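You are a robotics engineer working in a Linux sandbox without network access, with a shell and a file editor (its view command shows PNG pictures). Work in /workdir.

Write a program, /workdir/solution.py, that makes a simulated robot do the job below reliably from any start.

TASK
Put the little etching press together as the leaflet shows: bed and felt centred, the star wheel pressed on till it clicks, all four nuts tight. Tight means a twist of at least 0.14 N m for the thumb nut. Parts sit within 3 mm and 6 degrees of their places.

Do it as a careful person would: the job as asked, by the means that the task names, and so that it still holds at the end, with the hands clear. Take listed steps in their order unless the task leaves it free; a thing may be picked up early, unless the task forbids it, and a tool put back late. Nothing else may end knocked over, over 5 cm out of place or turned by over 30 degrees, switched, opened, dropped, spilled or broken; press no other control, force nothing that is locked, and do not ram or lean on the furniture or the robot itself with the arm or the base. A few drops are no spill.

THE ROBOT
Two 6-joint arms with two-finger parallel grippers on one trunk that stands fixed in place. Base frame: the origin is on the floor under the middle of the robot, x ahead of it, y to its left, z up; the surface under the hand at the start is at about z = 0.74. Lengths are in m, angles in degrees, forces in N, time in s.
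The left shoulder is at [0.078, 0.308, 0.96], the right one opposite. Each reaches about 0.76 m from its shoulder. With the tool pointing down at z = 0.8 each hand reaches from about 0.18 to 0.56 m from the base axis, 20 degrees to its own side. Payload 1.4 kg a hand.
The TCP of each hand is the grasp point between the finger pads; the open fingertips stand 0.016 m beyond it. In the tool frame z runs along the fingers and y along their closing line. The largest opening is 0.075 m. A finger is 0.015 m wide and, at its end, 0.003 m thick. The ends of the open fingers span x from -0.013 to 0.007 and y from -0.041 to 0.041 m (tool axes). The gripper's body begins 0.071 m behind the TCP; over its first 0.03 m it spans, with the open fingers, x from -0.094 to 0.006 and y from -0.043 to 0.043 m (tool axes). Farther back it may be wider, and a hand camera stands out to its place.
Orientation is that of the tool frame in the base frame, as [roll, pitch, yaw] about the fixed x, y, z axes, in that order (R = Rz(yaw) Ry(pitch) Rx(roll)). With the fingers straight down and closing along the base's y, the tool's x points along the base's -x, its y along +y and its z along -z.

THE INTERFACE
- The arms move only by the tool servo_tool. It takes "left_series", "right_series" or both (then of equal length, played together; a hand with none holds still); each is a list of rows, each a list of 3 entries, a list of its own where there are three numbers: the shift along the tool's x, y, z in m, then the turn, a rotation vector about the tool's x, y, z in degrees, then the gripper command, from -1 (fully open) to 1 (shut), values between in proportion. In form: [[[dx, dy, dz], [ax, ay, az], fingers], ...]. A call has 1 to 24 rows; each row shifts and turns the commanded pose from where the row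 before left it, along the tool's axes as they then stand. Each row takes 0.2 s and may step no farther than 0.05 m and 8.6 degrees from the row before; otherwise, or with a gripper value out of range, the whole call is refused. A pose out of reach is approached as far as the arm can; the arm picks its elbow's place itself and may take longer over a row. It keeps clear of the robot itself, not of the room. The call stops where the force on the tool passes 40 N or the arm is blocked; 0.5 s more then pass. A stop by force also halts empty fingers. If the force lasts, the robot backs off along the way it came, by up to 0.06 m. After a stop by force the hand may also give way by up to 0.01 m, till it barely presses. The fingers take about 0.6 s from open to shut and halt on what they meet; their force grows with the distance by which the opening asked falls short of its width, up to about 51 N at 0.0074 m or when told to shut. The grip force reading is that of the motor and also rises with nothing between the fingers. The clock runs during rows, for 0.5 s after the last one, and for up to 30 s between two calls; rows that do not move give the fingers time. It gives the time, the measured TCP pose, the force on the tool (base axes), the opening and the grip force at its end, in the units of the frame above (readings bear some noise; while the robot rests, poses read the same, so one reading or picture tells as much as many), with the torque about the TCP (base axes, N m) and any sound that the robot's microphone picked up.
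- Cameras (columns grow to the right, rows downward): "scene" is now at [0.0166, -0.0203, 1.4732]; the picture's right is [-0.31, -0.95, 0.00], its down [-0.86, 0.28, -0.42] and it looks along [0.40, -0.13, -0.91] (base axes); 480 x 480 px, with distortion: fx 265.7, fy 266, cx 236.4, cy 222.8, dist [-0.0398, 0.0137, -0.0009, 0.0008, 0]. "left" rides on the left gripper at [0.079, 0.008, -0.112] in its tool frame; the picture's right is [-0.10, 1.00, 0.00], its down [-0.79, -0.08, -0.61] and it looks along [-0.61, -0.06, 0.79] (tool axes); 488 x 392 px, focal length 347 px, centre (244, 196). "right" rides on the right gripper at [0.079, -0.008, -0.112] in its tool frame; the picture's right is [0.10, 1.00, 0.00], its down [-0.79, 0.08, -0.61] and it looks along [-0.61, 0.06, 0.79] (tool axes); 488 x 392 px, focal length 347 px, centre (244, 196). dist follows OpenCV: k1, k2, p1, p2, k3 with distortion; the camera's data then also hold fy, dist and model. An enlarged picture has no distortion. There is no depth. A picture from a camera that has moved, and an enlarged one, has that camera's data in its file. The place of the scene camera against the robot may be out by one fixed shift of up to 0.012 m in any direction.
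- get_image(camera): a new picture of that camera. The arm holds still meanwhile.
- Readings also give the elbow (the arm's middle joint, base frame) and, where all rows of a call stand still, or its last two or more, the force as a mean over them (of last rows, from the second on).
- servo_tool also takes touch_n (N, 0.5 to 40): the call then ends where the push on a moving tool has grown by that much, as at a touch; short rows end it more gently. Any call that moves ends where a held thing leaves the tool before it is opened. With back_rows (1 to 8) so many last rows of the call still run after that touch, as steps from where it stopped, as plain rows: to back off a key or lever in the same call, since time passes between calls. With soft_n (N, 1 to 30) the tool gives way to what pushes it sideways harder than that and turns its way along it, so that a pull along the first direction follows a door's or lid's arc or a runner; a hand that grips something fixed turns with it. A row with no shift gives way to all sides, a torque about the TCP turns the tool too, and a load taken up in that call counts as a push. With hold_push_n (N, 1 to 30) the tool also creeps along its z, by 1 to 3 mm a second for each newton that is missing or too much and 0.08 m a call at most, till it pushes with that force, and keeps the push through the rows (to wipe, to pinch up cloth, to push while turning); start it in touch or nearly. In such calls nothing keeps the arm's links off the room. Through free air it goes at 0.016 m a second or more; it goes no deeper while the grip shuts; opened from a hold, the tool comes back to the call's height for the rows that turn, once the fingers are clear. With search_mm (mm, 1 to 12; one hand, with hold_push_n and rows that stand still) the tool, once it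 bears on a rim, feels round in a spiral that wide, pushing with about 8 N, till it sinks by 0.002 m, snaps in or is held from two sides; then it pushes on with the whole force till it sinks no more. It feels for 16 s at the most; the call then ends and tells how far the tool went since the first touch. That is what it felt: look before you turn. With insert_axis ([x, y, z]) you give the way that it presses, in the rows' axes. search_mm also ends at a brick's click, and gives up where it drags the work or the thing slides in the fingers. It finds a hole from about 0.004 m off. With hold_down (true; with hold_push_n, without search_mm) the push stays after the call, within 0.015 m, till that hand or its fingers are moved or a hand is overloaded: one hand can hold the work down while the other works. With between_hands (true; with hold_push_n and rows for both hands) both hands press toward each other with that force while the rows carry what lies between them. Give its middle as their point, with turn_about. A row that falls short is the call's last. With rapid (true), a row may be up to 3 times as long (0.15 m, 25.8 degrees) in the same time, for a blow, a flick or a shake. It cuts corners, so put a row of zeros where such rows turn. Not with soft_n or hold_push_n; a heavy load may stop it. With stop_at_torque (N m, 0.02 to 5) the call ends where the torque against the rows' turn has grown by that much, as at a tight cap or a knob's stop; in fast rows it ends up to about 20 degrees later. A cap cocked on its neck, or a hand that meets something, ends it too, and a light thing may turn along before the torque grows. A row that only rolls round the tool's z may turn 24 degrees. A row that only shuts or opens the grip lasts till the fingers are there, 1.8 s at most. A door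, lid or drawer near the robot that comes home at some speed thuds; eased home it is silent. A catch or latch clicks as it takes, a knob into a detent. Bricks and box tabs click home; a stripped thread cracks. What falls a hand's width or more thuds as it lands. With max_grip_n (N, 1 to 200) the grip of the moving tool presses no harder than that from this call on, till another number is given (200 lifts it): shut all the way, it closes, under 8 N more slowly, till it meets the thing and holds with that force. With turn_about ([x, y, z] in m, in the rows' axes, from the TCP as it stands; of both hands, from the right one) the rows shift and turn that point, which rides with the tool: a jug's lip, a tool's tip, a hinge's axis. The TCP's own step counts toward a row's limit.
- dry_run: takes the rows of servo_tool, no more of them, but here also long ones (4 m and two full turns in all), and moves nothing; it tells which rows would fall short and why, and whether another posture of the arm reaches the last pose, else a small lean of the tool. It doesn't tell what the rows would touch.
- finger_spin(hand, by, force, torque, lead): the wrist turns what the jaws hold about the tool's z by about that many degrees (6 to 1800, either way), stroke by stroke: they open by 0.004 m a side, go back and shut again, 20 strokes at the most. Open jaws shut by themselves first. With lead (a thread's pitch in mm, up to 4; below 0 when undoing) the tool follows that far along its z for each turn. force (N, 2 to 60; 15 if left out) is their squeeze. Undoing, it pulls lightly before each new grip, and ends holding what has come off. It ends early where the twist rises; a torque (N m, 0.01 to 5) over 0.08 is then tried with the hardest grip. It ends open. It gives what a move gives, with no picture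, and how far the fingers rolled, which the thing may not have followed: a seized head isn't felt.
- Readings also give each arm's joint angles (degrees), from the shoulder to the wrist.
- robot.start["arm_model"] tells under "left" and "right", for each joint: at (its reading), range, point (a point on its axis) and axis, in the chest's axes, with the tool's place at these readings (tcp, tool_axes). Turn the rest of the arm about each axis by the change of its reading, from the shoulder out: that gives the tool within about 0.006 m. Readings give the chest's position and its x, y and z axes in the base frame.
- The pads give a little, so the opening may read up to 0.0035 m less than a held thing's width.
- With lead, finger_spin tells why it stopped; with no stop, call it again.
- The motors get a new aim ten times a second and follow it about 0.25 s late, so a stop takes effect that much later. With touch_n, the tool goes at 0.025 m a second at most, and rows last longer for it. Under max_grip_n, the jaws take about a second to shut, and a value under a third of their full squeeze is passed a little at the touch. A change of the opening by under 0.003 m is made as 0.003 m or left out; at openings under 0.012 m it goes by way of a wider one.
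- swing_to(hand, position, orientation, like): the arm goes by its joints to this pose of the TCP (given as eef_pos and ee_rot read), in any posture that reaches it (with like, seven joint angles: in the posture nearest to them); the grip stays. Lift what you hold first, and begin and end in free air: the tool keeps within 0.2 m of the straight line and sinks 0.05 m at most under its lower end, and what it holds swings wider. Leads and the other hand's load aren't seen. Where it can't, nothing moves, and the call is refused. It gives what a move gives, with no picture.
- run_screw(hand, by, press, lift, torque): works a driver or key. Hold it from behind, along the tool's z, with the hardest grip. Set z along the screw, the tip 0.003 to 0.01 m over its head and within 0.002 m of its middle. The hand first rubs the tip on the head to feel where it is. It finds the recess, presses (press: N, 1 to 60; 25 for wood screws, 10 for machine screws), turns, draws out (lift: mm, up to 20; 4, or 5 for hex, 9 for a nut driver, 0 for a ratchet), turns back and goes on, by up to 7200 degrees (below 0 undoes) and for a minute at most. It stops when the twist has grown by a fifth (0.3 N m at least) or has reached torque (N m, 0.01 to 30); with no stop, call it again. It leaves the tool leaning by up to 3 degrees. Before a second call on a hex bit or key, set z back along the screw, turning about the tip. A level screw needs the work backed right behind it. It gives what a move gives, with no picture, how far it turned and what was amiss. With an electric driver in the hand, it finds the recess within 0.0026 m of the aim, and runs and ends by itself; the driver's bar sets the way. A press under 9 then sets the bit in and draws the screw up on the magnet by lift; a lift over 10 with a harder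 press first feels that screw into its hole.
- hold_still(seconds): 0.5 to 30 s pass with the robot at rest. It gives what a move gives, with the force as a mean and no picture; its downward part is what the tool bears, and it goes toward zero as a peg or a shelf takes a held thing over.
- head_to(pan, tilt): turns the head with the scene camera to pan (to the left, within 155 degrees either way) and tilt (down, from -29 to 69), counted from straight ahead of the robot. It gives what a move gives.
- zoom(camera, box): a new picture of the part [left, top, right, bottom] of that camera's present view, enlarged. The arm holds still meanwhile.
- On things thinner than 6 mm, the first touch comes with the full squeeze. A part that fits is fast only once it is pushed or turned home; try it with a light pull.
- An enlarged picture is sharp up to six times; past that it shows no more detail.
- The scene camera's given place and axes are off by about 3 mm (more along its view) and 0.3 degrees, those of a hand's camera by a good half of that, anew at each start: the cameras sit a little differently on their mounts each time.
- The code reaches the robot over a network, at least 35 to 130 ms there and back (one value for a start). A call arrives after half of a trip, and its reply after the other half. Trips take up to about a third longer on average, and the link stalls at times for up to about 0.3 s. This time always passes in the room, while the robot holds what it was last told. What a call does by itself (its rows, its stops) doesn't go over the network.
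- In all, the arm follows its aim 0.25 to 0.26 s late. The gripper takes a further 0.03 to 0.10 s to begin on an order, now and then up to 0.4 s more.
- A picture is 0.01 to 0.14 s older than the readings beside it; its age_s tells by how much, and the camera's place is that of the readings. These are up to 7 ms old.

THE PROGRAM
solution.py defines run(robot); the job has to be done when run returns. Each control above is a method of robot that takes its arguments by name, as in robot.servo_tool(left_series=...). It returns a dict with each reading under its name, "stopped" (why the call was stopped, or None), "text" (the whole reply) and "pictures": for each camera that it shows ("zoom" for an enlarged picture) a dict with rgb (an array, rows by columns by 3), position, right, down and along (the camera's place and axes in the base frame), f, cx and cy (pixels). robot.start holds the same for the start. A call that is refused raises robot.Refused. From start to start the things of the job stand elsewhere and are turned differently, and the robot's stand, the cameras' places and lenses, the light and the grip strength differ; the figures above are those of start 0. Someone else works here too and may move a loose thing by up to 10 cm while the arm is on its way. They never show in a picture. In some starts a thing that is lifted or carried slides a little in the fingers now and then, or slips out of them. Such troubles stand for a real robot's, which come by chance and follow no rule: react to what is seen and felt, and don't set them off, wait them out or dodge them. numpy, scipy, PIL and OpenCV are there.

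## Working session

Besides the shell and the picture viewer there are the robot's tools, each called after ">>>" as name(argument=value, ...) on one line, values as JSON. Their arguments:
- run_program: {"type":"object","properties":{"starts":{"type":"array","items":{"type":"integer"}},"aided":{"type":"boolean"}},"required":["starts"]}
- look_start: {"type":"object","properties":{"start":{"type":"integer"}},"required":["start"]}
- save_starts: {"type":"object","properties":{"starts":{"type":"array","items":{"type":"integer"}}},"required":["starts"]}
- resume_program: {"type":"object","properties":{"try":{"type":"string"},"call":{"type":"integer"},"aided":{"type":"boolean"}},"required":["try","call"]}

Start 0 reads:
time: 0.0
left_eef_pos: [0.2814, 0.4258, 0.965]
left_ee_rot: [179.7, -0.7, -179.4]
left_force: [0.6, 0.2, -0.4]
left_torque: [0.02, -0.01, 0.0]
left_opening: 0.075
left_grasp_force: 0.1
left_joint angles: [-25.2, 5.3, 0.0, 102.6, 72.6, 90.5, -24.6]
left_elbow: [0.1, 0.3192, 1.223]
right_eef_pos: [0.3357, -0.2082, 0.9685]
right_ee_rot: [179.5, 0.2, -179.5]
right_force: [-0.3, 1.6, -0.5]
right_torque: [-0.03, 0.0, -0.03]
right_opening: 0.075
right_grasp_force: 0.0
right_joint angles: [15.9, 13.0, 0.0, 92.6, 74.1, 89.6, 15.4]
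right_elbow: [0.1361, -0.2779, 1.217]
chest position: [0.0001, 0.0001, 0.9598]
chest axes: [[1.0, -0.0002, 0.0], [0.0002, 1.0, 0.0], [0.0, 0.0, 1.0]]
head pan, tilt: [-17.9, 65.0]
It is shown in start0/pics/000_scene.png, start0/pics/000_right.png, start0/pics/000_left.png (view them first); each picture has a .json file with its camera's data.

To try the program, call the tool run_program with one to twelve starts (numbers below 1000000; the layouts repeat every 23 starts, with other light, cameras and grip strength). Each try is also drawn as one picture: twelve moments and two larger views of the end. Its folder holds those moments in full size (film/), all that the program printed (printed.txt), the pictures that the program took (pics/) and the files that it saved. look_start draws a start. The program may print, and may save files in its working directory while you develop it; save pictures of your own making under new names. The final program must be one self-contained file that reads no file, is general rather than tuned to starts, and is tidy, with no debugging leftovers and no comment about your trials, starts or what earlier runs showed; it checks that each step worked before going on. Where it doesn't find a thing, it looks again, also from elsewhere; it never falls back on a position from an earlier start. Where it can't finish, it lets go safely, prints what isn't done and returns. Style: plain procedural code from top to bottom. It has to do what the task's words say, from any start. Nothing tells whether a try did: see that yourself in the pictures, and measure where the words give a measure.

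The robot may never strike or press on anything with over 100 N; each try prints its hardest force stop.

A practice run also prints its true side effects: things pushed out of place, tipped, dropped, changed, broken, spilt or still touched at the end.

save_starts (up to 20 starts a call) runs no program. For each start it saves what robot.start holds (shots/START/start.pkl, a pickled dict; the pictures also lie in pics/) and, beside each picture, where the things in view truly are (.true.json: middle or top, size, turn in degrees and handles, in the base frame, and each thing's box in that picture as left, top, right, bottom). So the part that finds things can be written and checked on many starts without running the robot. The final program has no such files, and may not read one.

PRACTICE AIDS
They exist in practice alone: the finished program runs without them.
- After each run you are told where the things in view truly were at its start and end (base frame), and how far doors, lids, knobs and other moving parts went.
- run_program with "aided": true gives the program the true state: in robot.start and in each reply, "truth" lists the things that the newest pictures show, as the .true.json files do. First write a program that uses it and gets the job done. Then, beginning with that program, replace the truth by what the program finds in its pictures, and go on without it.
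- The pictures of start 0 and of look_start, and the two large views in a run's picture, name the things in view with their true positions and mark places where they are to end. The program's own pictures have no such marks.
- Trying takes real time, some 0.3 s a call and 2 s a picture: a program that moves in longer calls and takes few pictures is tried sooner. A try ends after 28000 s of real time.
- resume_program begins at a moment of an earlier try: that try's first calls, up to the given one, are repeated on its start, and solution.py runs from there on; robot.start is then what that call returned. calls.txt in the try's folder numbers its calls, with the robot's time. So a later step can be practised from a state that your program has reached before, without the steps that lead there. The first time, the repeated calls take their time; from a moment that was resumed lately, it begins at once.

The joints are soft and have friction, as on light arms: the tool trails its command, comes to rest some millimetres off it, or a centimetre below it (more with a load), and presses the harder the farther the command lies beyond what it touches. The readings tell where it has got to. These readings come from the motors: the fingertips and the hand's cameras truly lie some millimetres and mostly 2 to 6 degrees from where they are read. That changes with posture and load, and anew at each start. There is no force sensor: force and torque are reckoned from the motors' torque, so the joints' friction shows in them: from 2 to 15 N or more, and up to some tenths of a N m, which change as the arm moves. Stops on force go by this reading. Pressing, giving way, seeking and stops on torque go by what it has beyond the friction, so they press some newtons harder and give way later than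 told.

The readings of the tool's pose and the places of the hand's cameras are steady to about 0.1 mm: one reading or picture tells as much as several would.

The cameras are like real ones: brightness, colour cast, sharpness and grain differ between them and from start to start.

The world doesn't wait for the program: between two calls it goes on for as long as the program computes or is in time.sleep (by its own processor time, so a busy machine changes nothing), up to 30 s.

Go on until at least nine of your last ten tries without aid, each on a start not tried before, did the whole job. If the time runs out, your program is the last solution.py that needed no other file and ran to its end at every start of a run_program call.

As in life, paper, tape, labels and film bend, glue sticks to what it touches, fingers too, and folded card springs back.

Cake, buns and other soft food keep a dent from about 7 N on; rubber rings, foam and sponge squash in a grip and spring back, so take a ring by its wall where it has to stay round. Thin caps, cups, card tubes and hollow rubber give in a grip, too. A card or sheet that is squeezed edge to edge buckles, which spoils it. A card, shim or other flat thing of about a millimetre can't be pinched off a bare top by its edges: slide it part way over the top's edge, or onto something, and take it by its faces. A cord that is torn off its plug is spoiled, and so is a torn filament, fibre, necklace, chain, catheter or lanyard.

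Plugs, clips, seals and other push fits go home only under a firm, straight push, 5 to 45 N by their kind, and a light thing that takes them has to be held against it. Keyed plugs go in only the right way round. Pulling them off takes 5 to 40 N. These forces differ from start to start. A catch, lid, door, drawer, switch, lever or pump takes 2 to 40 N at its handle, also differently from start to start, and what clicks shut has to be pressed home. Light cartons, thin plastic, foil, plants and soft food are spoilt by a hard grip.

```bash
cd /workdir; ls -laR . | head -50; cat start0/pics/*.json; nproc; free -g; python3 -V
```

```text
.:
total 16
drwxr-xr-x  4 agent agent 4096 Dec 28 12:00 .
drwxr-xr-x 22 root  root  4096 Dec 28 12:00 ..
drwxr-xr-x  2 agent agent 4096 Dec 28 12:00 pics
drwxr-xr-x  3 agent agent 4096 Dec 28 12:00 start0

./pics:
total 8
drwxr-xr-x 2 agent agent 4096 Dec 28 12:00 .
drwxr-xr-x 4 agent agent 4096 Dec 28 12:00 ..

./start0:
total 12
drwxr-xr-x 3 agent agent 4096 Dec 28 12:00 .
drwxr-xr-x 4 agent agent 4096 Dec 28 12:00 ..
drwxr-xr-x 2 agent agent 4096 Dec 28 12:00 pics

./start0/pics:
total 776
drwxr-xr-x 2 agent agent   4096 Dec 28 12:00 .
drwxr-xr-x 3 agent agent   4096 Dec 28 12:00 ..
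-rw-r--r-- 1 agent agent    197 Jan  1  1970 000_left.json
-rw-r--r-- 1 agent agent 214893 Jan  1  1970 000_left.png
-rw-r--r-- 1 agent agent    197 Jan  1  1970 000_right.json
-rw-r--r-- 1 agent agent 236070 Jan  1  1970 000_right.png
-rw-r--r-- 1 agent agent    278 Jan  1  1970 000_scene.json
-rw-r--r-- 1 agent agent 317676 Jan  1  1970 000_scene.png
{"position": [0.204, 0.4323, 1.0779], "right": [0.0882, 0.9961, 0.004], "down": [0.7955, -0.0728, 0.6015], "along": [0.5994, -0.0497, -0.7989], "f": 347.2, "cx": 244.0, "cy": 196.0, "age_s": 0.026}{"position": [0.256, -0.2171, 1.0799], "right": [-0.1057, 0.9944, 0.0087], "down": [0.7845, 0.078, 0.6152], "along": [0.6111, 0.0719, -0.7883], "f": 347.2, "cx": 244.0, "cy": 196.0, "age_s": 0.027}{"position": [0.0166, -0.0203, 1.4732], "right": [-0.3082, -0.9513, 0.0], "down": [-0.8619, 0.2793, -0.4233], "along": [0.4027, -0.1305, -0.906], "f": 265.7, "cx": 236.4, "cy": 222.8, "fy": 266.0, "dist": [-0.0398, 0.0137, -0.0009, 0.0008, 0], "model": "radial", "age_s": 0.039}2
               total        used        free      shared  buff/cache   available
Mem:               3           0           3           0           0           3
Swap:              0           0           0
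Python 3.13.15
```

View /workdir/start0/pics/000_scene.png

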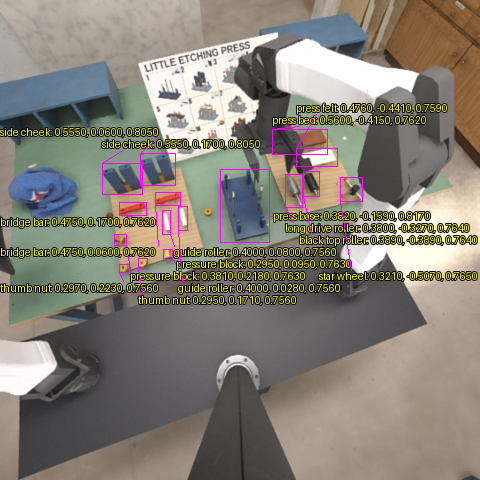

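View /workdir/start0/pics/000_right.png

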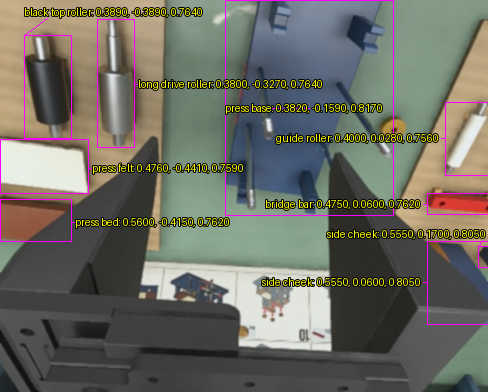

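View /workdir/start0/pics/000_left.png

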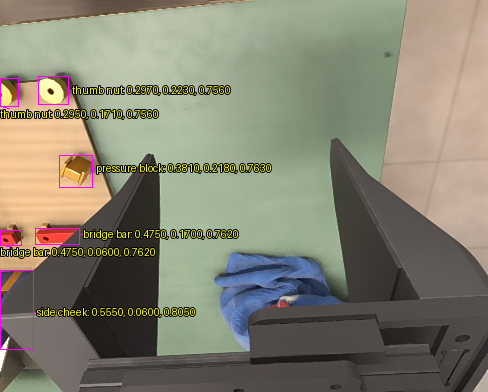

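>>> save_starts(starts=[0,1,2,3,4,5,6,7,8,9,10,11,12,13,14,15,16,17,18,19])

```text
shots/0: start.pkl, pics/000_scene.true.json, pics/000_right.true.json, pics/000_left.true.json
shots/1: start.pkl, pics/000_scene.true.json, pics/000_right.true.json, pics/000_left.true.json
shots/2: start.pkl, pics/000_scene.true.json, pics/000_right.true.json, pics/000_left.true.json
shots/3: start.pkl, pics/000_scene.true.json, pics/000_right.true.json, pics/000_left.true.json
shots/4: start.pkl, pics/000_scene.true.json, pics/000_right.true.json, pics/000_left.true.json
shots/5: start.pkl, pics/000_scene.true.json, pics/000_right.true.json, pics/000_left.true.json
shots/6: start.pkl, pics/000_scene.true.json, pics/000_right.true.json, pics/000_left.true.json
shots/7: start.pkl, pics/000_scene.true.json, pics/000_right.true.json, pics/000_left.true.json
shots/8: start.pkl, pics/000_scene.true.json, pics/000_right.true.json, pics/000_left.true.json
shots/9: start.pkl, pics/000_scene.true.json, pics/000_right.true.json, pics/000_left.true.json
shots/10: start.pkl, pics/000_scene.true.json, pics/000_right.true.json, pics/000_left.true.json
shots/11: start.pkl, pics/000_scene.true.json, pics/000_right.true.json, pics/000_left.true.json
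shots/12: start.pkl, pics/000_scene.true.json, pics/000_right.true.json, pics/000_left.true.json
shots/13: start.pkl, pics/000_scene.true.json, pics/000_right.true.json, pics/000_left.true.json
shots/14: start.pkl, pics/000_scene.true.json, pics/000_right.true.json, pics/000_left.true.json
shots/15: start.pkl, pics/000_scene.true.json, pics/000_right.true.json, pics/000_left.true.json
shots/16: start.pkl, pics/000_scene.true.json, pics/000_right.true.json, pics/000_left.true.json
shots/17: start.pkl, pics/000_scene.true.json, pics/000_right.true.json, pics/000_left.true.json
shots/18: start.pkl, pics/000_scene.true.json, pics/000_right.true.json, pics/000_left.true.json
shots/19: start.pkl, pics/000_scene.true.json, pics/000_right.true.json, pics/000_left.true.json
```

>>> look_start(start=1)

```text
time: 0.0
left_eef_pos: [0.2759, 0.439, 1.0122]
left_ee_rot: [179.6, -0.2, -179.5]
left_force: [-0.1, 0.2, 0.0]
left_torque: [0.03, 0.02, -0.02]
left_opening: 0.075
left_grasp_force: 0.1
left_joint angles: [-28.0, 5.3, 0.0, 91.8, 83.0, 90.4, -27.4]
left_elbow: [0.099, 0.3208, 1.223]
right_eef_pos: [0.2929, -0.1604, 1.0311]
right_ee_rot: [179.4, 0.2, -179.5]
right_force: [-0.7, 0.3, -0.2]
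right_torque: [0.02, 0.0, 0.0]
right_opening: 0.075
right_grasp_force: 0.0
right_joint angles: [26.6, 9.0, 0.0, 83.1, 87.4, 89.6, 26.1]
right_elbow: [0.1151, -0.272, 1.2209]
chest position: [-0.0, 0.0, 0.96]
chest axes: [[1.0, -0.0002, 0.0], [0.0002, 1.0, 0.0], [0.0, 0.0, 1.0]]
head pan, tilt: [-15.0, 64.6]
pictures: runs/002_start1/pics/000_scene.png, runs/002_start1/pics/000_right.png, runs/002_start1/pics/000_left.png
```

```bash
cd /workdir; ls -R shots/0 runs; cat shots/0/pics/000_scene.true.json; echo; python3 -c "
import pickle
d=pickle.load(open('shots/0/start.pkl','rb'))
for k,v in d.items():
    if k=='pictures':
        for c,p in v.items(): print(c,{a:(b.shape if a=='rgb' else b) for a,b in p.items()})
    else: print(k,':',v)
"; pip list 2>/dev/null; which gcc g++ cc
```

```text
runs:
002_start1

runs/002_start1:
pics

runs/002_start1/pics:
000_left.json
000_left.png
000_right.json
000_right.png
000_scene.json
000_scene.png

shots/0:
pics
start.pkl

shots/0/pics:
000_left.json
000_left.png
000_left.true.json
000_right.json
000_right.png
000_right.true.json
000_scene.json
000_scene.png
000_scene.true.json
{"time_s": 0.0, "things": [{"name": "press base", "centre": [0.382, -0.159, 0.817], "size": [0.21, 0.102, 0.155], "yaw": -4.0, "tilt": 0, "foot_top_z": [0.74, 0.895], "box": [220, 169, 269, 242]}, {"name": "side cheek", "centre": [0.555, 0.17, 0.805], "size": [0.078, 0.016, 0.112], "yaw": -90.0, "tilt": 0, "foot_top_z": [0.749, 0.86], "box": [102, 163, 142, 194]}, {"name": "pressure block", "centre": [0.381, 0.218, 0.763], "size": [0.02, 0.023, 0.028], "yaw": 144.0, "tilt": 0, "foot_top_z": [0.749, 0.777], "box": [114, 234, 126, 245]}, {"name": "bridge bar", "centre": [0.475, 0.17, 0.762], "size": [0.078, 0.016, 0.01], "yaw": -90.0, "tilt": 0, "foot_top_z":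 [0.757, 0.767], "box": [119, 202, 146, 215]}, {"name": "guide roller", "centre": [0.4, 0.08, 0.756], "size": [0.014, 0.014, 0.082], "yaw": -90.0, "tilt": 90, "foot_top_z": [0.749, 0.763], "box": [162, 210, 170, 234]}, {"name": "side cheek", "centre": [0.555, 0.06, 0.805], "size": [0.078, 0.016, 0.112], "yaw": -90.0, "tilt": 0, "foot_top_z": [0.749, 0.86], "box": [140, 153, 175, 185]}, {"name": "pressure block", "centre": [0.295, 0.095, 0.763], "size": [0.02, 0.023, 0.028], "yaw": -94.0, "tilt": 0, "foot_top_z": [0.749, 0.777], "box": [163, 249, 172, 259]}, {"name": "bridge bar", "centre": [0.475, 0.06, 0.762], "size": [0.078, 0.016, 0.01], "yaw": -90.0, "tilt": 0, "foot_top_z": [0.757, 0.767], "box": [155, 192, 180, 205]}, {"name": "guide roller", "centre": [0.4, 0.028, 0.756], "size": [0.014, 0.014, 0.082], "yaw": -90.0, "tilt": 90, "foot_top_z": [0.749, 0.763], "box": [178, 206, 187, 230]}, {"name": "long drive roller", "centre": [0.38, -0.327, 0.764], "size": [0.03, 0.03, 0.117], "yaw": -93.0, "tilt": 90, "foot_top_z": [0.748, 0.78], "box": [285, 174, 302, 207]}, {"name": "black top roller", "centre": [0.389, -0.389, 0.764], "size": [0.03, 0.03, 0.094], "yaw": -93.0, "tilt": 90, "foot_top_z": [0.748, 0.78], "box": [303, 171, 319, 196]}, {"name": "press bed", "centre": [0.56, -0.415, 0.762], "size": [0.2, 0.056, 0.01], "yaw": -93.0, "tilt": 0, "foot_top_z": [0.757, 0.767], "box": [272, 129, 327, 154]}, {"name": "press felt", "centre": [0.476, -0.441, 0.759], "size": [0.14, 0.054, 0.005], "yaw": -93.0, "tilt": 0, "foot_top_z": [0.757, 0.762], "box": [296, 148, 337, 166]}, {"name": "star wheel", "centre": [0.321, -0.507, 0.765], "size": [0.104, 0.104, 0.032], "yaw": 99.0, "tilt": 0, "foot_top_z": [0.749, 0.781], "box": [340, 177, 362, 201]}, {"name": "thumb nut", "centre":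 [0.297, 0.223, 0.756], "size": [0.024, 0.024, 0.014], "yaw": 25.0, "tilt": 0, "foot_top_z": [0.749, 0.763], "box": [119, 264, 129, 272]}, {"name": "thumb nut", "centre": [0.295, 0.171, 0.756], "size": [0.024, 0.024, 0.014], "yaw": -135.0, "tilt": 0, "foot_top_z": [0.749, 0.763], "box": [138, 258, 147, 268]}]}
stopped : None
text : time: 0.0
left_eef_pos: [0.2814, 0.4258, 0.965]
left_ee_rot: [179.7, -0.7, -179.4]
left_force: [0.6, 0.2, -0.4]
left_torque: [0.02, -0.01, 0.0]
left_opening: 0.075
left_grasp_force: 0.1
left_joint angles: [-25.2, 5.3, 0.0, 102.6, 72.6, 90.5, -24.6]
left_elbow: [0.1, 0.3192, 1.223]
right_eef_pos: [0.3357, -0.2082, 0.9685]
right_ee_rot: [179.5, 0.2, -179.5]
right_force: [-0.3, 1.6, -0.5]
right_torque: [-0.03, 0.0, -0.03]
right_opening: 0.075
right_grasp_force: 0.0
right_joint angles: [15.9, 13.0, 0.0, 92.6, 74.1, 89.6, 15.4]
right_elbow: [0.1361, -0.2779, 1.217]
chest position: [0.0001, 0.0001, 0.9598]
chest axes: [[1.0, -0.0002, 0.0], [0.0002, 1.0, 0.0], [0.0, 0.0, 1.0]]
head pan, tilt: [-17.9, 65.0]
time : 0.0
left_eef_pos : [0.2814, 0.4258, 0.965]
left_ee_rot : [179.7, -0.7, -179.4]
left_force : [0.6, 0.2, -0.4]
left_torque : [0.02, -0.01, 0.0]
left_opening : 0.075
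left_grasp_force : 0.1
left_joint angles : [-25.2, 5.3, 0.0, 102.6, 72.6, 90.5, -24.6]
left_elbow : [0.1, 0.3192, 1.223]
right_eef_pos : [0.3357, -0.2082, 0.9685]
right_ee_rot : [179.5, 0.2, -179.5]
right_force : [-0.3, 1.6, -0.5]
right_torque : [-0.03, 0.0, -0.03]
right_opening : 0.075
right_grasp_force : 0.0
right_joint angles : [15.9, 13.0, 0.0, 92.6, 74.1, 89.6, 15.4]
right_elbow : [0.1361, -0.2779, 1.217]
chest position : [0.0001, 0.0001, 0.9598]
chest axes : [[1.0, -0.0002, 0.0], [0.0002, 1.0, 0.0], [0.0, 0.0, 1.0]]
head pan, tilt : [-17.9, 65.0]
scene {'position': array([ 0.0166, -0.0203,  1.4732]), 'right': array([-0.3082, -0.9513,  0.    ]), 'down': array([-0.8619,  0.2793, -0.4233]), 'along': array([ 0.4027, -0.1305, -0.906 ]), 'f': 265.7, 'cx': 236.4, 'cy': 222.8, 'fy': 266.0, 'dist': array([-0.0398,  0.0137, -0.0009,  0.0008,  0.    ]), 'model': 'radial', 'age_s': 0.039, 'rgb': (480, 480, 3)}
right {'position': array([ 0.256 , -0.2171,  1.0799]), 'right': array([-0.1057,  0.9944,  0.0087]), 'down': array([0.7845, 0.078 , 0.6152]), 'along': array([ 0.6111,  0.0719, -0.7883]), 'f': 347.2, 'cx': 244.0, 'cy': 196.0, 'age_s': 0.027, 'rgb': (392, 488, 3)}
left {'position': array([0.204 , 0.4323, 1.0779]), 'right': array([0.0882, 0.9961, 0.004 ]), 'down': array([ 0.7955, -0.0728,  0.6015]), 'along': array([ 0.5994, -0.0497, -0.7989]), 'f': 347.2, 'cx': 244.0, 'cy': 196.0, 'age_s': 0.026, 'rgb': (392, 488, 3)}
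arm_model : {'left': {'at': [-25.19, 5.33, 0.0, 102.59, 72.64, 90.54, -24.59], 'range': [[-148.0, 173.0], [-88.0, 118.0], [0.0, 0.0], [2.0, 175.0], [-88.0, 88.0], [2.0, 178.0], [-118.0, 118.0]], 'point': [[0.06, 0.3, -0.0409], [0.0781, 0.3085, 0.0], [0.0781, 0.3085, 0.0], [0.1003, 0.3189, 0.2629], [0.3279, 0.426, 0.2446], [0.363, 0.4425, 0.1702], [0.3268, 0.4259, 0.1353]], 'axis': [[0.0, 0.0, -1.0], [-0.4257, 0.9049, 0.0], [0.0, 0.0, 0.0], [-0.4257, 0.9049, 0.0], [-0.4257, 0.9049, 0.0], [0.9048, 0.4256, -0.0097], [0.0128, -0.0044, 0.9999]], 'slides': [False, False, False, False, False, False, False], 'tcp': [0.2812, 0.426, 0.0049], 'tool_axes': [[-0.9999, -0.0105, 0.0127], [-0.0104, 0.9999, 0.0045], [-0.0128, 0.0044, -0.9999]]}, 'right': {'at': [15.91, 13.0, 0.0, 92.6, 74.09, 89.59, 15.36], 'range': [[-148.0, 173.0], [-88.0, 118.0], [0.0, 0.0], [2.0, 175.0], [-88.0, 88.0], [2.0, 178.0], [-118.0, 118.0]], 'point': [[0.06, -0.3, -0.0409], [0.0792, -0.2945, 0.0], [0.0792, -0.2945, 0.0], [0.1363, -0.2782, 0.2572], [0.3788, -0.2091, 0.2491], [0.4172, -0.1982, 0.1753], [0.3793, -0.2087, 0.1398]], 'axis': [[0.0, 0.0, 1.0], [-0.2741, 0.9617, 0.0], [0.0, 0.0, 0.0], [-0.2741, 0.9617, 0.0], [-0.2741, 0.9617, 0.0], [-0.9617, -0.2741, -0.0054], [0.0032, 0.0084, -1.0]], 'slides': [False, False, False, False, False, False, False], 'tcp': [0.3357, -0.2081, 0.0087], 'tool_axes': [[-1.0, -0.0095, -0.0033], [-0.0095, 0.9999, 0.0084], [0.0032, 0.0084, -1.0]]}}which: no gcc in (/usr/local/sbin:/usr/local/bin:/usr/sbin:/usr/bin:/sbin:/bin)
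which: no g++ in (/usr/local/sbin:/usr/local/bin:/usr/sbin:/usr/bin:/sbin:/bin)
which: no cc in (/usr/local/sbin:/usr/local/bin:/usr/sbin:/usr/bin:/sbin:/bin)
```

View /workdir/runs/002_start1/pics/000_scene.png

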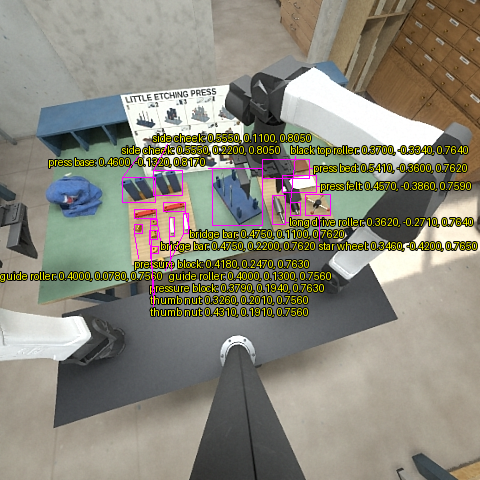

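```bash
cd /workdir; python3 -c "
import numpy,scipy,cv2,PIL;print(numpy.__version__,scipy.__version__,cv2.__version__,PIL.__version__)
import pkgutil;print([m.name for m in pkgutil.iter_modules() if 'site-packages' in str(m.module_finder)])"
cat > solution.py <<'E'
import numpy as np
def run(robot):
    r=robot.servo_tool(right_series=[[[0.02,-0.04,-0.01],[0,0,0],-1]]*6)
    print(r['text'])
    robot.get_image(camera='scene')
    for b in ([135,30,285,180],[140,40,220,120],[200,30,280,110],[150,100,230,180],[210,90,290,170],[205,160,285,240],[95,145,195,245],[105,195,195,285],[265,120,365,220]):
        r=robot.zoom(camera='scene',box=b)
    print(r['text'])
    print({k:(v.shape if k=='rgb' else v) for k,v in r['pictures']['zoom'].items()})
    r=robot.head_to(pan=-5,tilt=40)
    print(r['text'])
E
```

```text
2.3.5 1.16.1 4.12.0 12.3.0
['OpenGL', 'PIL', 'absl', 'etils', 'fsspec', 'glfw', 'importlib_resources', 'mujoco', 'numpy', 'scipy', 'typing_extensions', 'zipp']
```

>>> run_program(starts=[0], aided=true)

```text
start 0: the program ran to its end; ended at 4 s after 12 calls; force stops 0; side effects: none; picture: runs/003_start0/film.png
truly, at the start (base frame, m): press base middle [0.382, -0.159, 0.817], turned -4.0 degrees; side cheek middle [0.555, 0.17, 0.805], turned -90.0 degrees; pressure block middle [0.381, 0.218, 0.763], turned 144.0 degrees; bridge bar middle [0.475, 0.17, 0.762], turned -90.0 degrees; guide roller middle [0.4, 0.08, 0.756], turned -90.0 degrees; side cheek middle [0.555, 0.06, 0.805], turned -90.0 degrees; pressure block middle [0.295, 0.095, 0.763], turned -94.0 degrees; bridge bar middle [0.475, 0.06, 0.762], turned -90.0 degrees; guide roller middle [0.4, 0.028, 0.756], turned -90.0 degrees; long drive roller middle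 [0.38, -0.327, 0.764], turned -93.0 degrees; black top roller middle [0.389, -0.389, 0.764], turned -93.0 degrees; press bed middle [0.56, -0.415, 0.762], turned -93.0 degrees; press felt middle [0.476, -0.441, 0.759], turned -93.0 degrees; star wheel middle [0.321, -0.507, 0.765], turned 99.0 degrees; thumb nut middle [0.297, 0.223, 0.756], turned 25.0 degrees; thumb nut middle [0.295, 0.171, 0.756], turned -135.0 degrees
truly, at the end (base frame, m): press base middle [0.382, -0.159, 0.817], turned -4.0 degrees; side cheek middle [0.555, 0.17, 0.805], turned -90.0 degrees; pressure block middle [0.381, 0.218, 0.763], turned 144.0 degrees; bridge bar middle [0.475, 0.17, 0.762], turned -90.0 degrees; guide roller middle [0.4, 0.08, 0.756], turned -90.0 degrees; side cheek middle [0.555, 0.06, 0.805], turned -90.0 degrees; pressure block middle [0.295, 0.095, 0.763], turned -94.0 degrees; bridge bar middle [0.475, 0.06, 0.762], turned -90.0 degrees; guide roller middle [0.4, 0.028, 0.756], turned -90.0 degrees; long drive roller middle [0.38, -0.327, 0.764], turned -93.0 degrees; black top roller middle [0.389, -0.389, 0.764], turned -93.0 degrees; press bed middle [0.56, -0.415, 0.762], turned -93.0 degrees; press felt middle [0.476, -0.441, 0.759], turned -93.0 degrees; star wheel middle [0.321, -0.507, 0.765], turned 99.0 degrees; thumb nut middle [0.297, 0.223, 0.756], turned 25.0 degrees; thumb nut middle [0.295, 0.171, 0.756], turned -135.0 degrees
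time: 1.8
left_eef_pos: [0.2813, 0.4259, 0.9649]
left_ee_rot: [179.7, -0.8, -179.4]
left_force: [-0.1, 0.1, -0.4]
left_torque: [0.05, 0.0, -0.01]
left_opening: 0.075
left_grasp_force: 0.0
left_joint angles: [-25.2, 5.3, 0.0, 102.6, 72.6, 90.6, -24.6]
left_elbow: [0.1, 0.3192, 1.223]
right_eef_pos: [0.2213, -0.4473, 1.0238]
right_ee_rot: [-179.8, 0.6, 178.4]
right_force: [-2.0, 1.3, -1.8]
right_torque: [0.0, -0.07, 0.0]
right_opening: 0.075
right_grasp_force: 0.1
right_joint angles: [-36.0, -3.9, 0.0, 98.2, 85.1, 89.9, -34.4]
right_elbow: [0.0619, -0.301, 1.223]
right joints allow a turn about the tool's z of: [170.0, -80.0]
chest position: [0.0001, 0.0001, 0.9598]
chest axes: [[1.0, 0.0, 0.0], [0.0, 1.0, 0.0], [0.0, 0.0, 1.0]]
head pan, tilt: [-17.9, 65.0]
4.73 times; it has an f, cx and cy of its own
{'position': array([ 0.0166, -0.0203,  1.4732]), 'right': array([-0.3081, -0.9514,  0.    ]), 'down': array([-0.8619,  0.2791, -0.4233]), 'along': array([ 0.4027, -0.1304, -0.906 ]), 'f': 1256.7, 'cx': -135.5, 'cy': 492.0, 'age_s': 0.041, 'rgb': (480, 480, 3)}
time: 3.8
left_eef_pos: [0.2813, 0.4259, 0.965]
left_ee_rot: [179.7, -0.8, -179.4]
left_force: [-0.9, 0.4, -0.5]
left_torque: [0.02, -0.01, 0.0]
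left_opening: 0.075
left_grasp_force: 0.0
left_joint angles: [-25.2, 5.3, 0.0, 102.6, 72.6, 90.6, -24.6]
left_elbow: [0.1, 0.3192, 1.223]
right_eef_pos: [0.2196, -0.4483, 1.0245]
right_ee_rot: [-180.0, 0.2, -180.0]
right_force: [-1.7, 1.6, -1.6]
right_torque: [0.0, 0.01, -0.03]
right_opening: 0.075
right_grasp_force: 0.0
right_joint angles: [-36.2, -3.8, 0.0, 98.1, 85.6, 89.9, -36.1]
right_elbow: [0.0619, -0.301, 1.223]
chest position: [0.0001, 0.0001, 0.9598]
chest axes: [[1.0, 0.0, 0.0], [0.0, 1.0, 0.0], [0.0, 0.0, 1.0]]
head pan, tilt: [-5.0, 40.1]
```

```bash
cd /workdir; ls -R runs/003_start0; cat runs/003_start0/calls.txt
```

```text
runs/003_start0:
calls.txt
film
film.png
pics
printed.txt
solution.py

runs/003_start0/film:
00_0s.png
01_0s.png
02_0s.png
03_2s.png
04_2s.png
05_2s.png
06_2s.png
07_2s.png
08_2s.png
09_4s.png
10_4s.png
11_4s.png

runs/003_start0/pics:
000_left.json
000_left.png
000_right.json
000_right.png
000_scene.json
000_scene.png
002_scene.json
002_scene.png
003_zoom.json
003_zoom.png
004_zoom.json
004_zoom.png
005_zoom.json
005_zoom.png
006_zoom.json
006_zoom.png
007_zoom.json
007_zoom.png
008_zoom.json
008_zoom.png
009_zoom.json
009_zoom.png
010_zoom.json
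010_zoom.png
011_zoom.json
011_zoom.png
1 1.8 s servo_tool
2 1.8 s get_image
3 1.9 s zoom
4 2.0 s zoom
5 2.0 s zoom
6 2.1 s zoom
7 2.2 s zoom
8 2.2 s zoom
9 2.3 s zoom
10 2.4 s zoom
11 2.4 s zoom
12 3.8 s head_to
```

View /workdir/runs/003_start0/film.png

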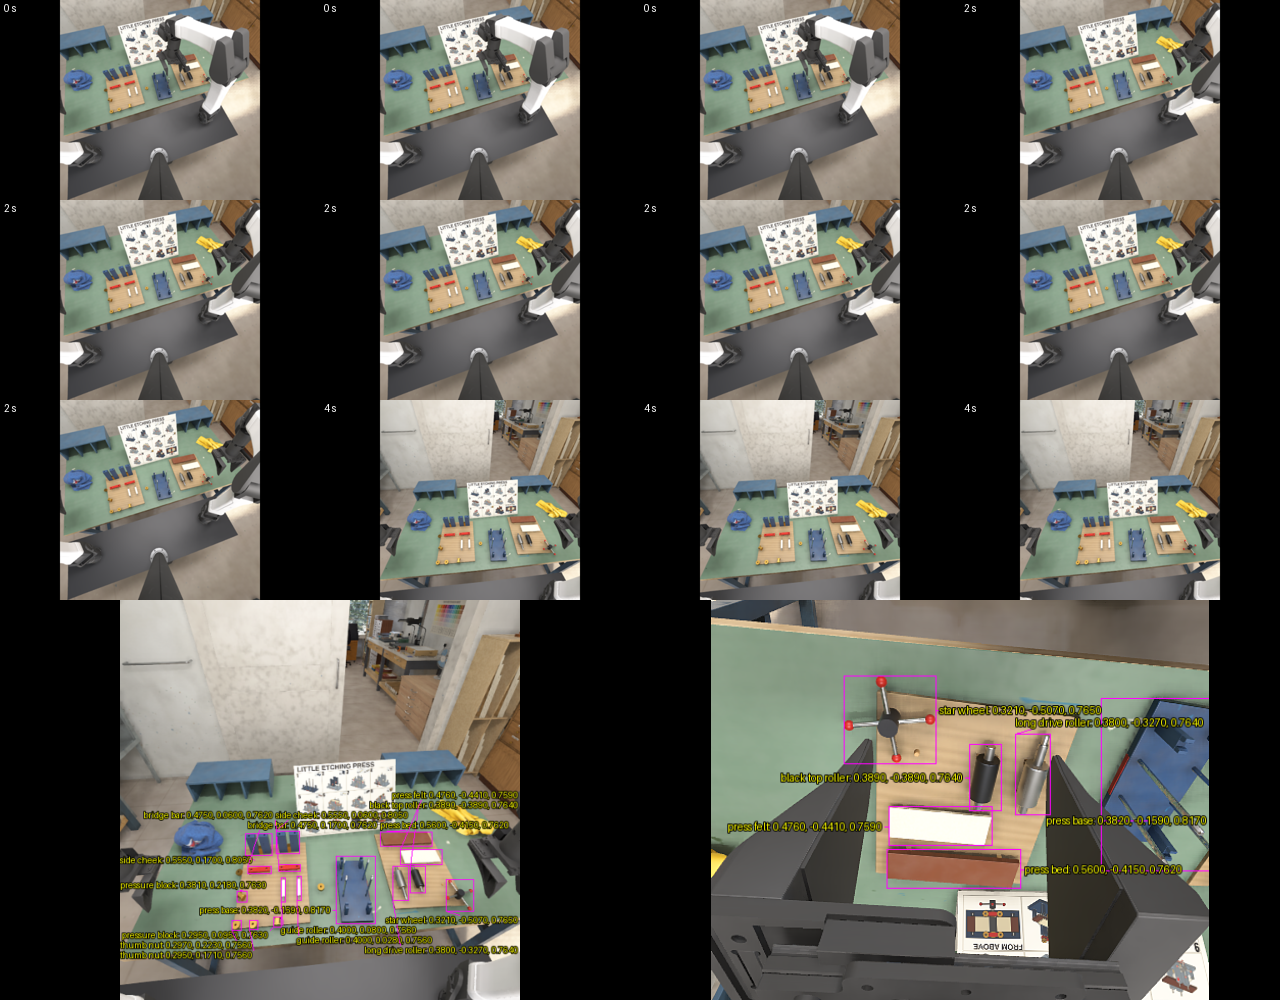

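```bash
cd /workdir; cat > mont.py <<'E'
import sys
from PIL import Image, ImageDraw
def mont(files,out,cols=3,scale=1.0):
    ims=[Image.open(f).convert('RGB') for f in files]
    ims=[i.resize((int(i.width*scale),int(i.height*scale)),Image.LANCZOS) for i in ims]
    w=max(i.width for i in ims);h=max(i.height for i in ims)
    rows=(len(ims)+cols-1)//cols
    M=Image.new('RGB',(w*cols,h*rows))
    for k,i in enumerate(ims):
        M.paste(i,((k%cols)*w,(k//cols)*h))
        ImageDraw.Draw(M).text(((k%cols)*w+3,(k//cols)*h+3),files[k].split('/')[-1],fill=(255,0,255))
    M.save(out)
if __name__=='__main__':
    mont(sys.argv[4:],sys.argv[1],int(sys.argv[2]),float(sys.argv[3]))
E
python3 mont.py /tmp/a.png 2 1.5 runs/003_start0/pics/00[4567]_zoom.png; python3 mont.py /tmp/b.png 2 1.5 runs/003_start0/pics/00[89]_zoom.png runs/003_start0/pics/01[01]_zoom.png
```

```text
(no output)
```

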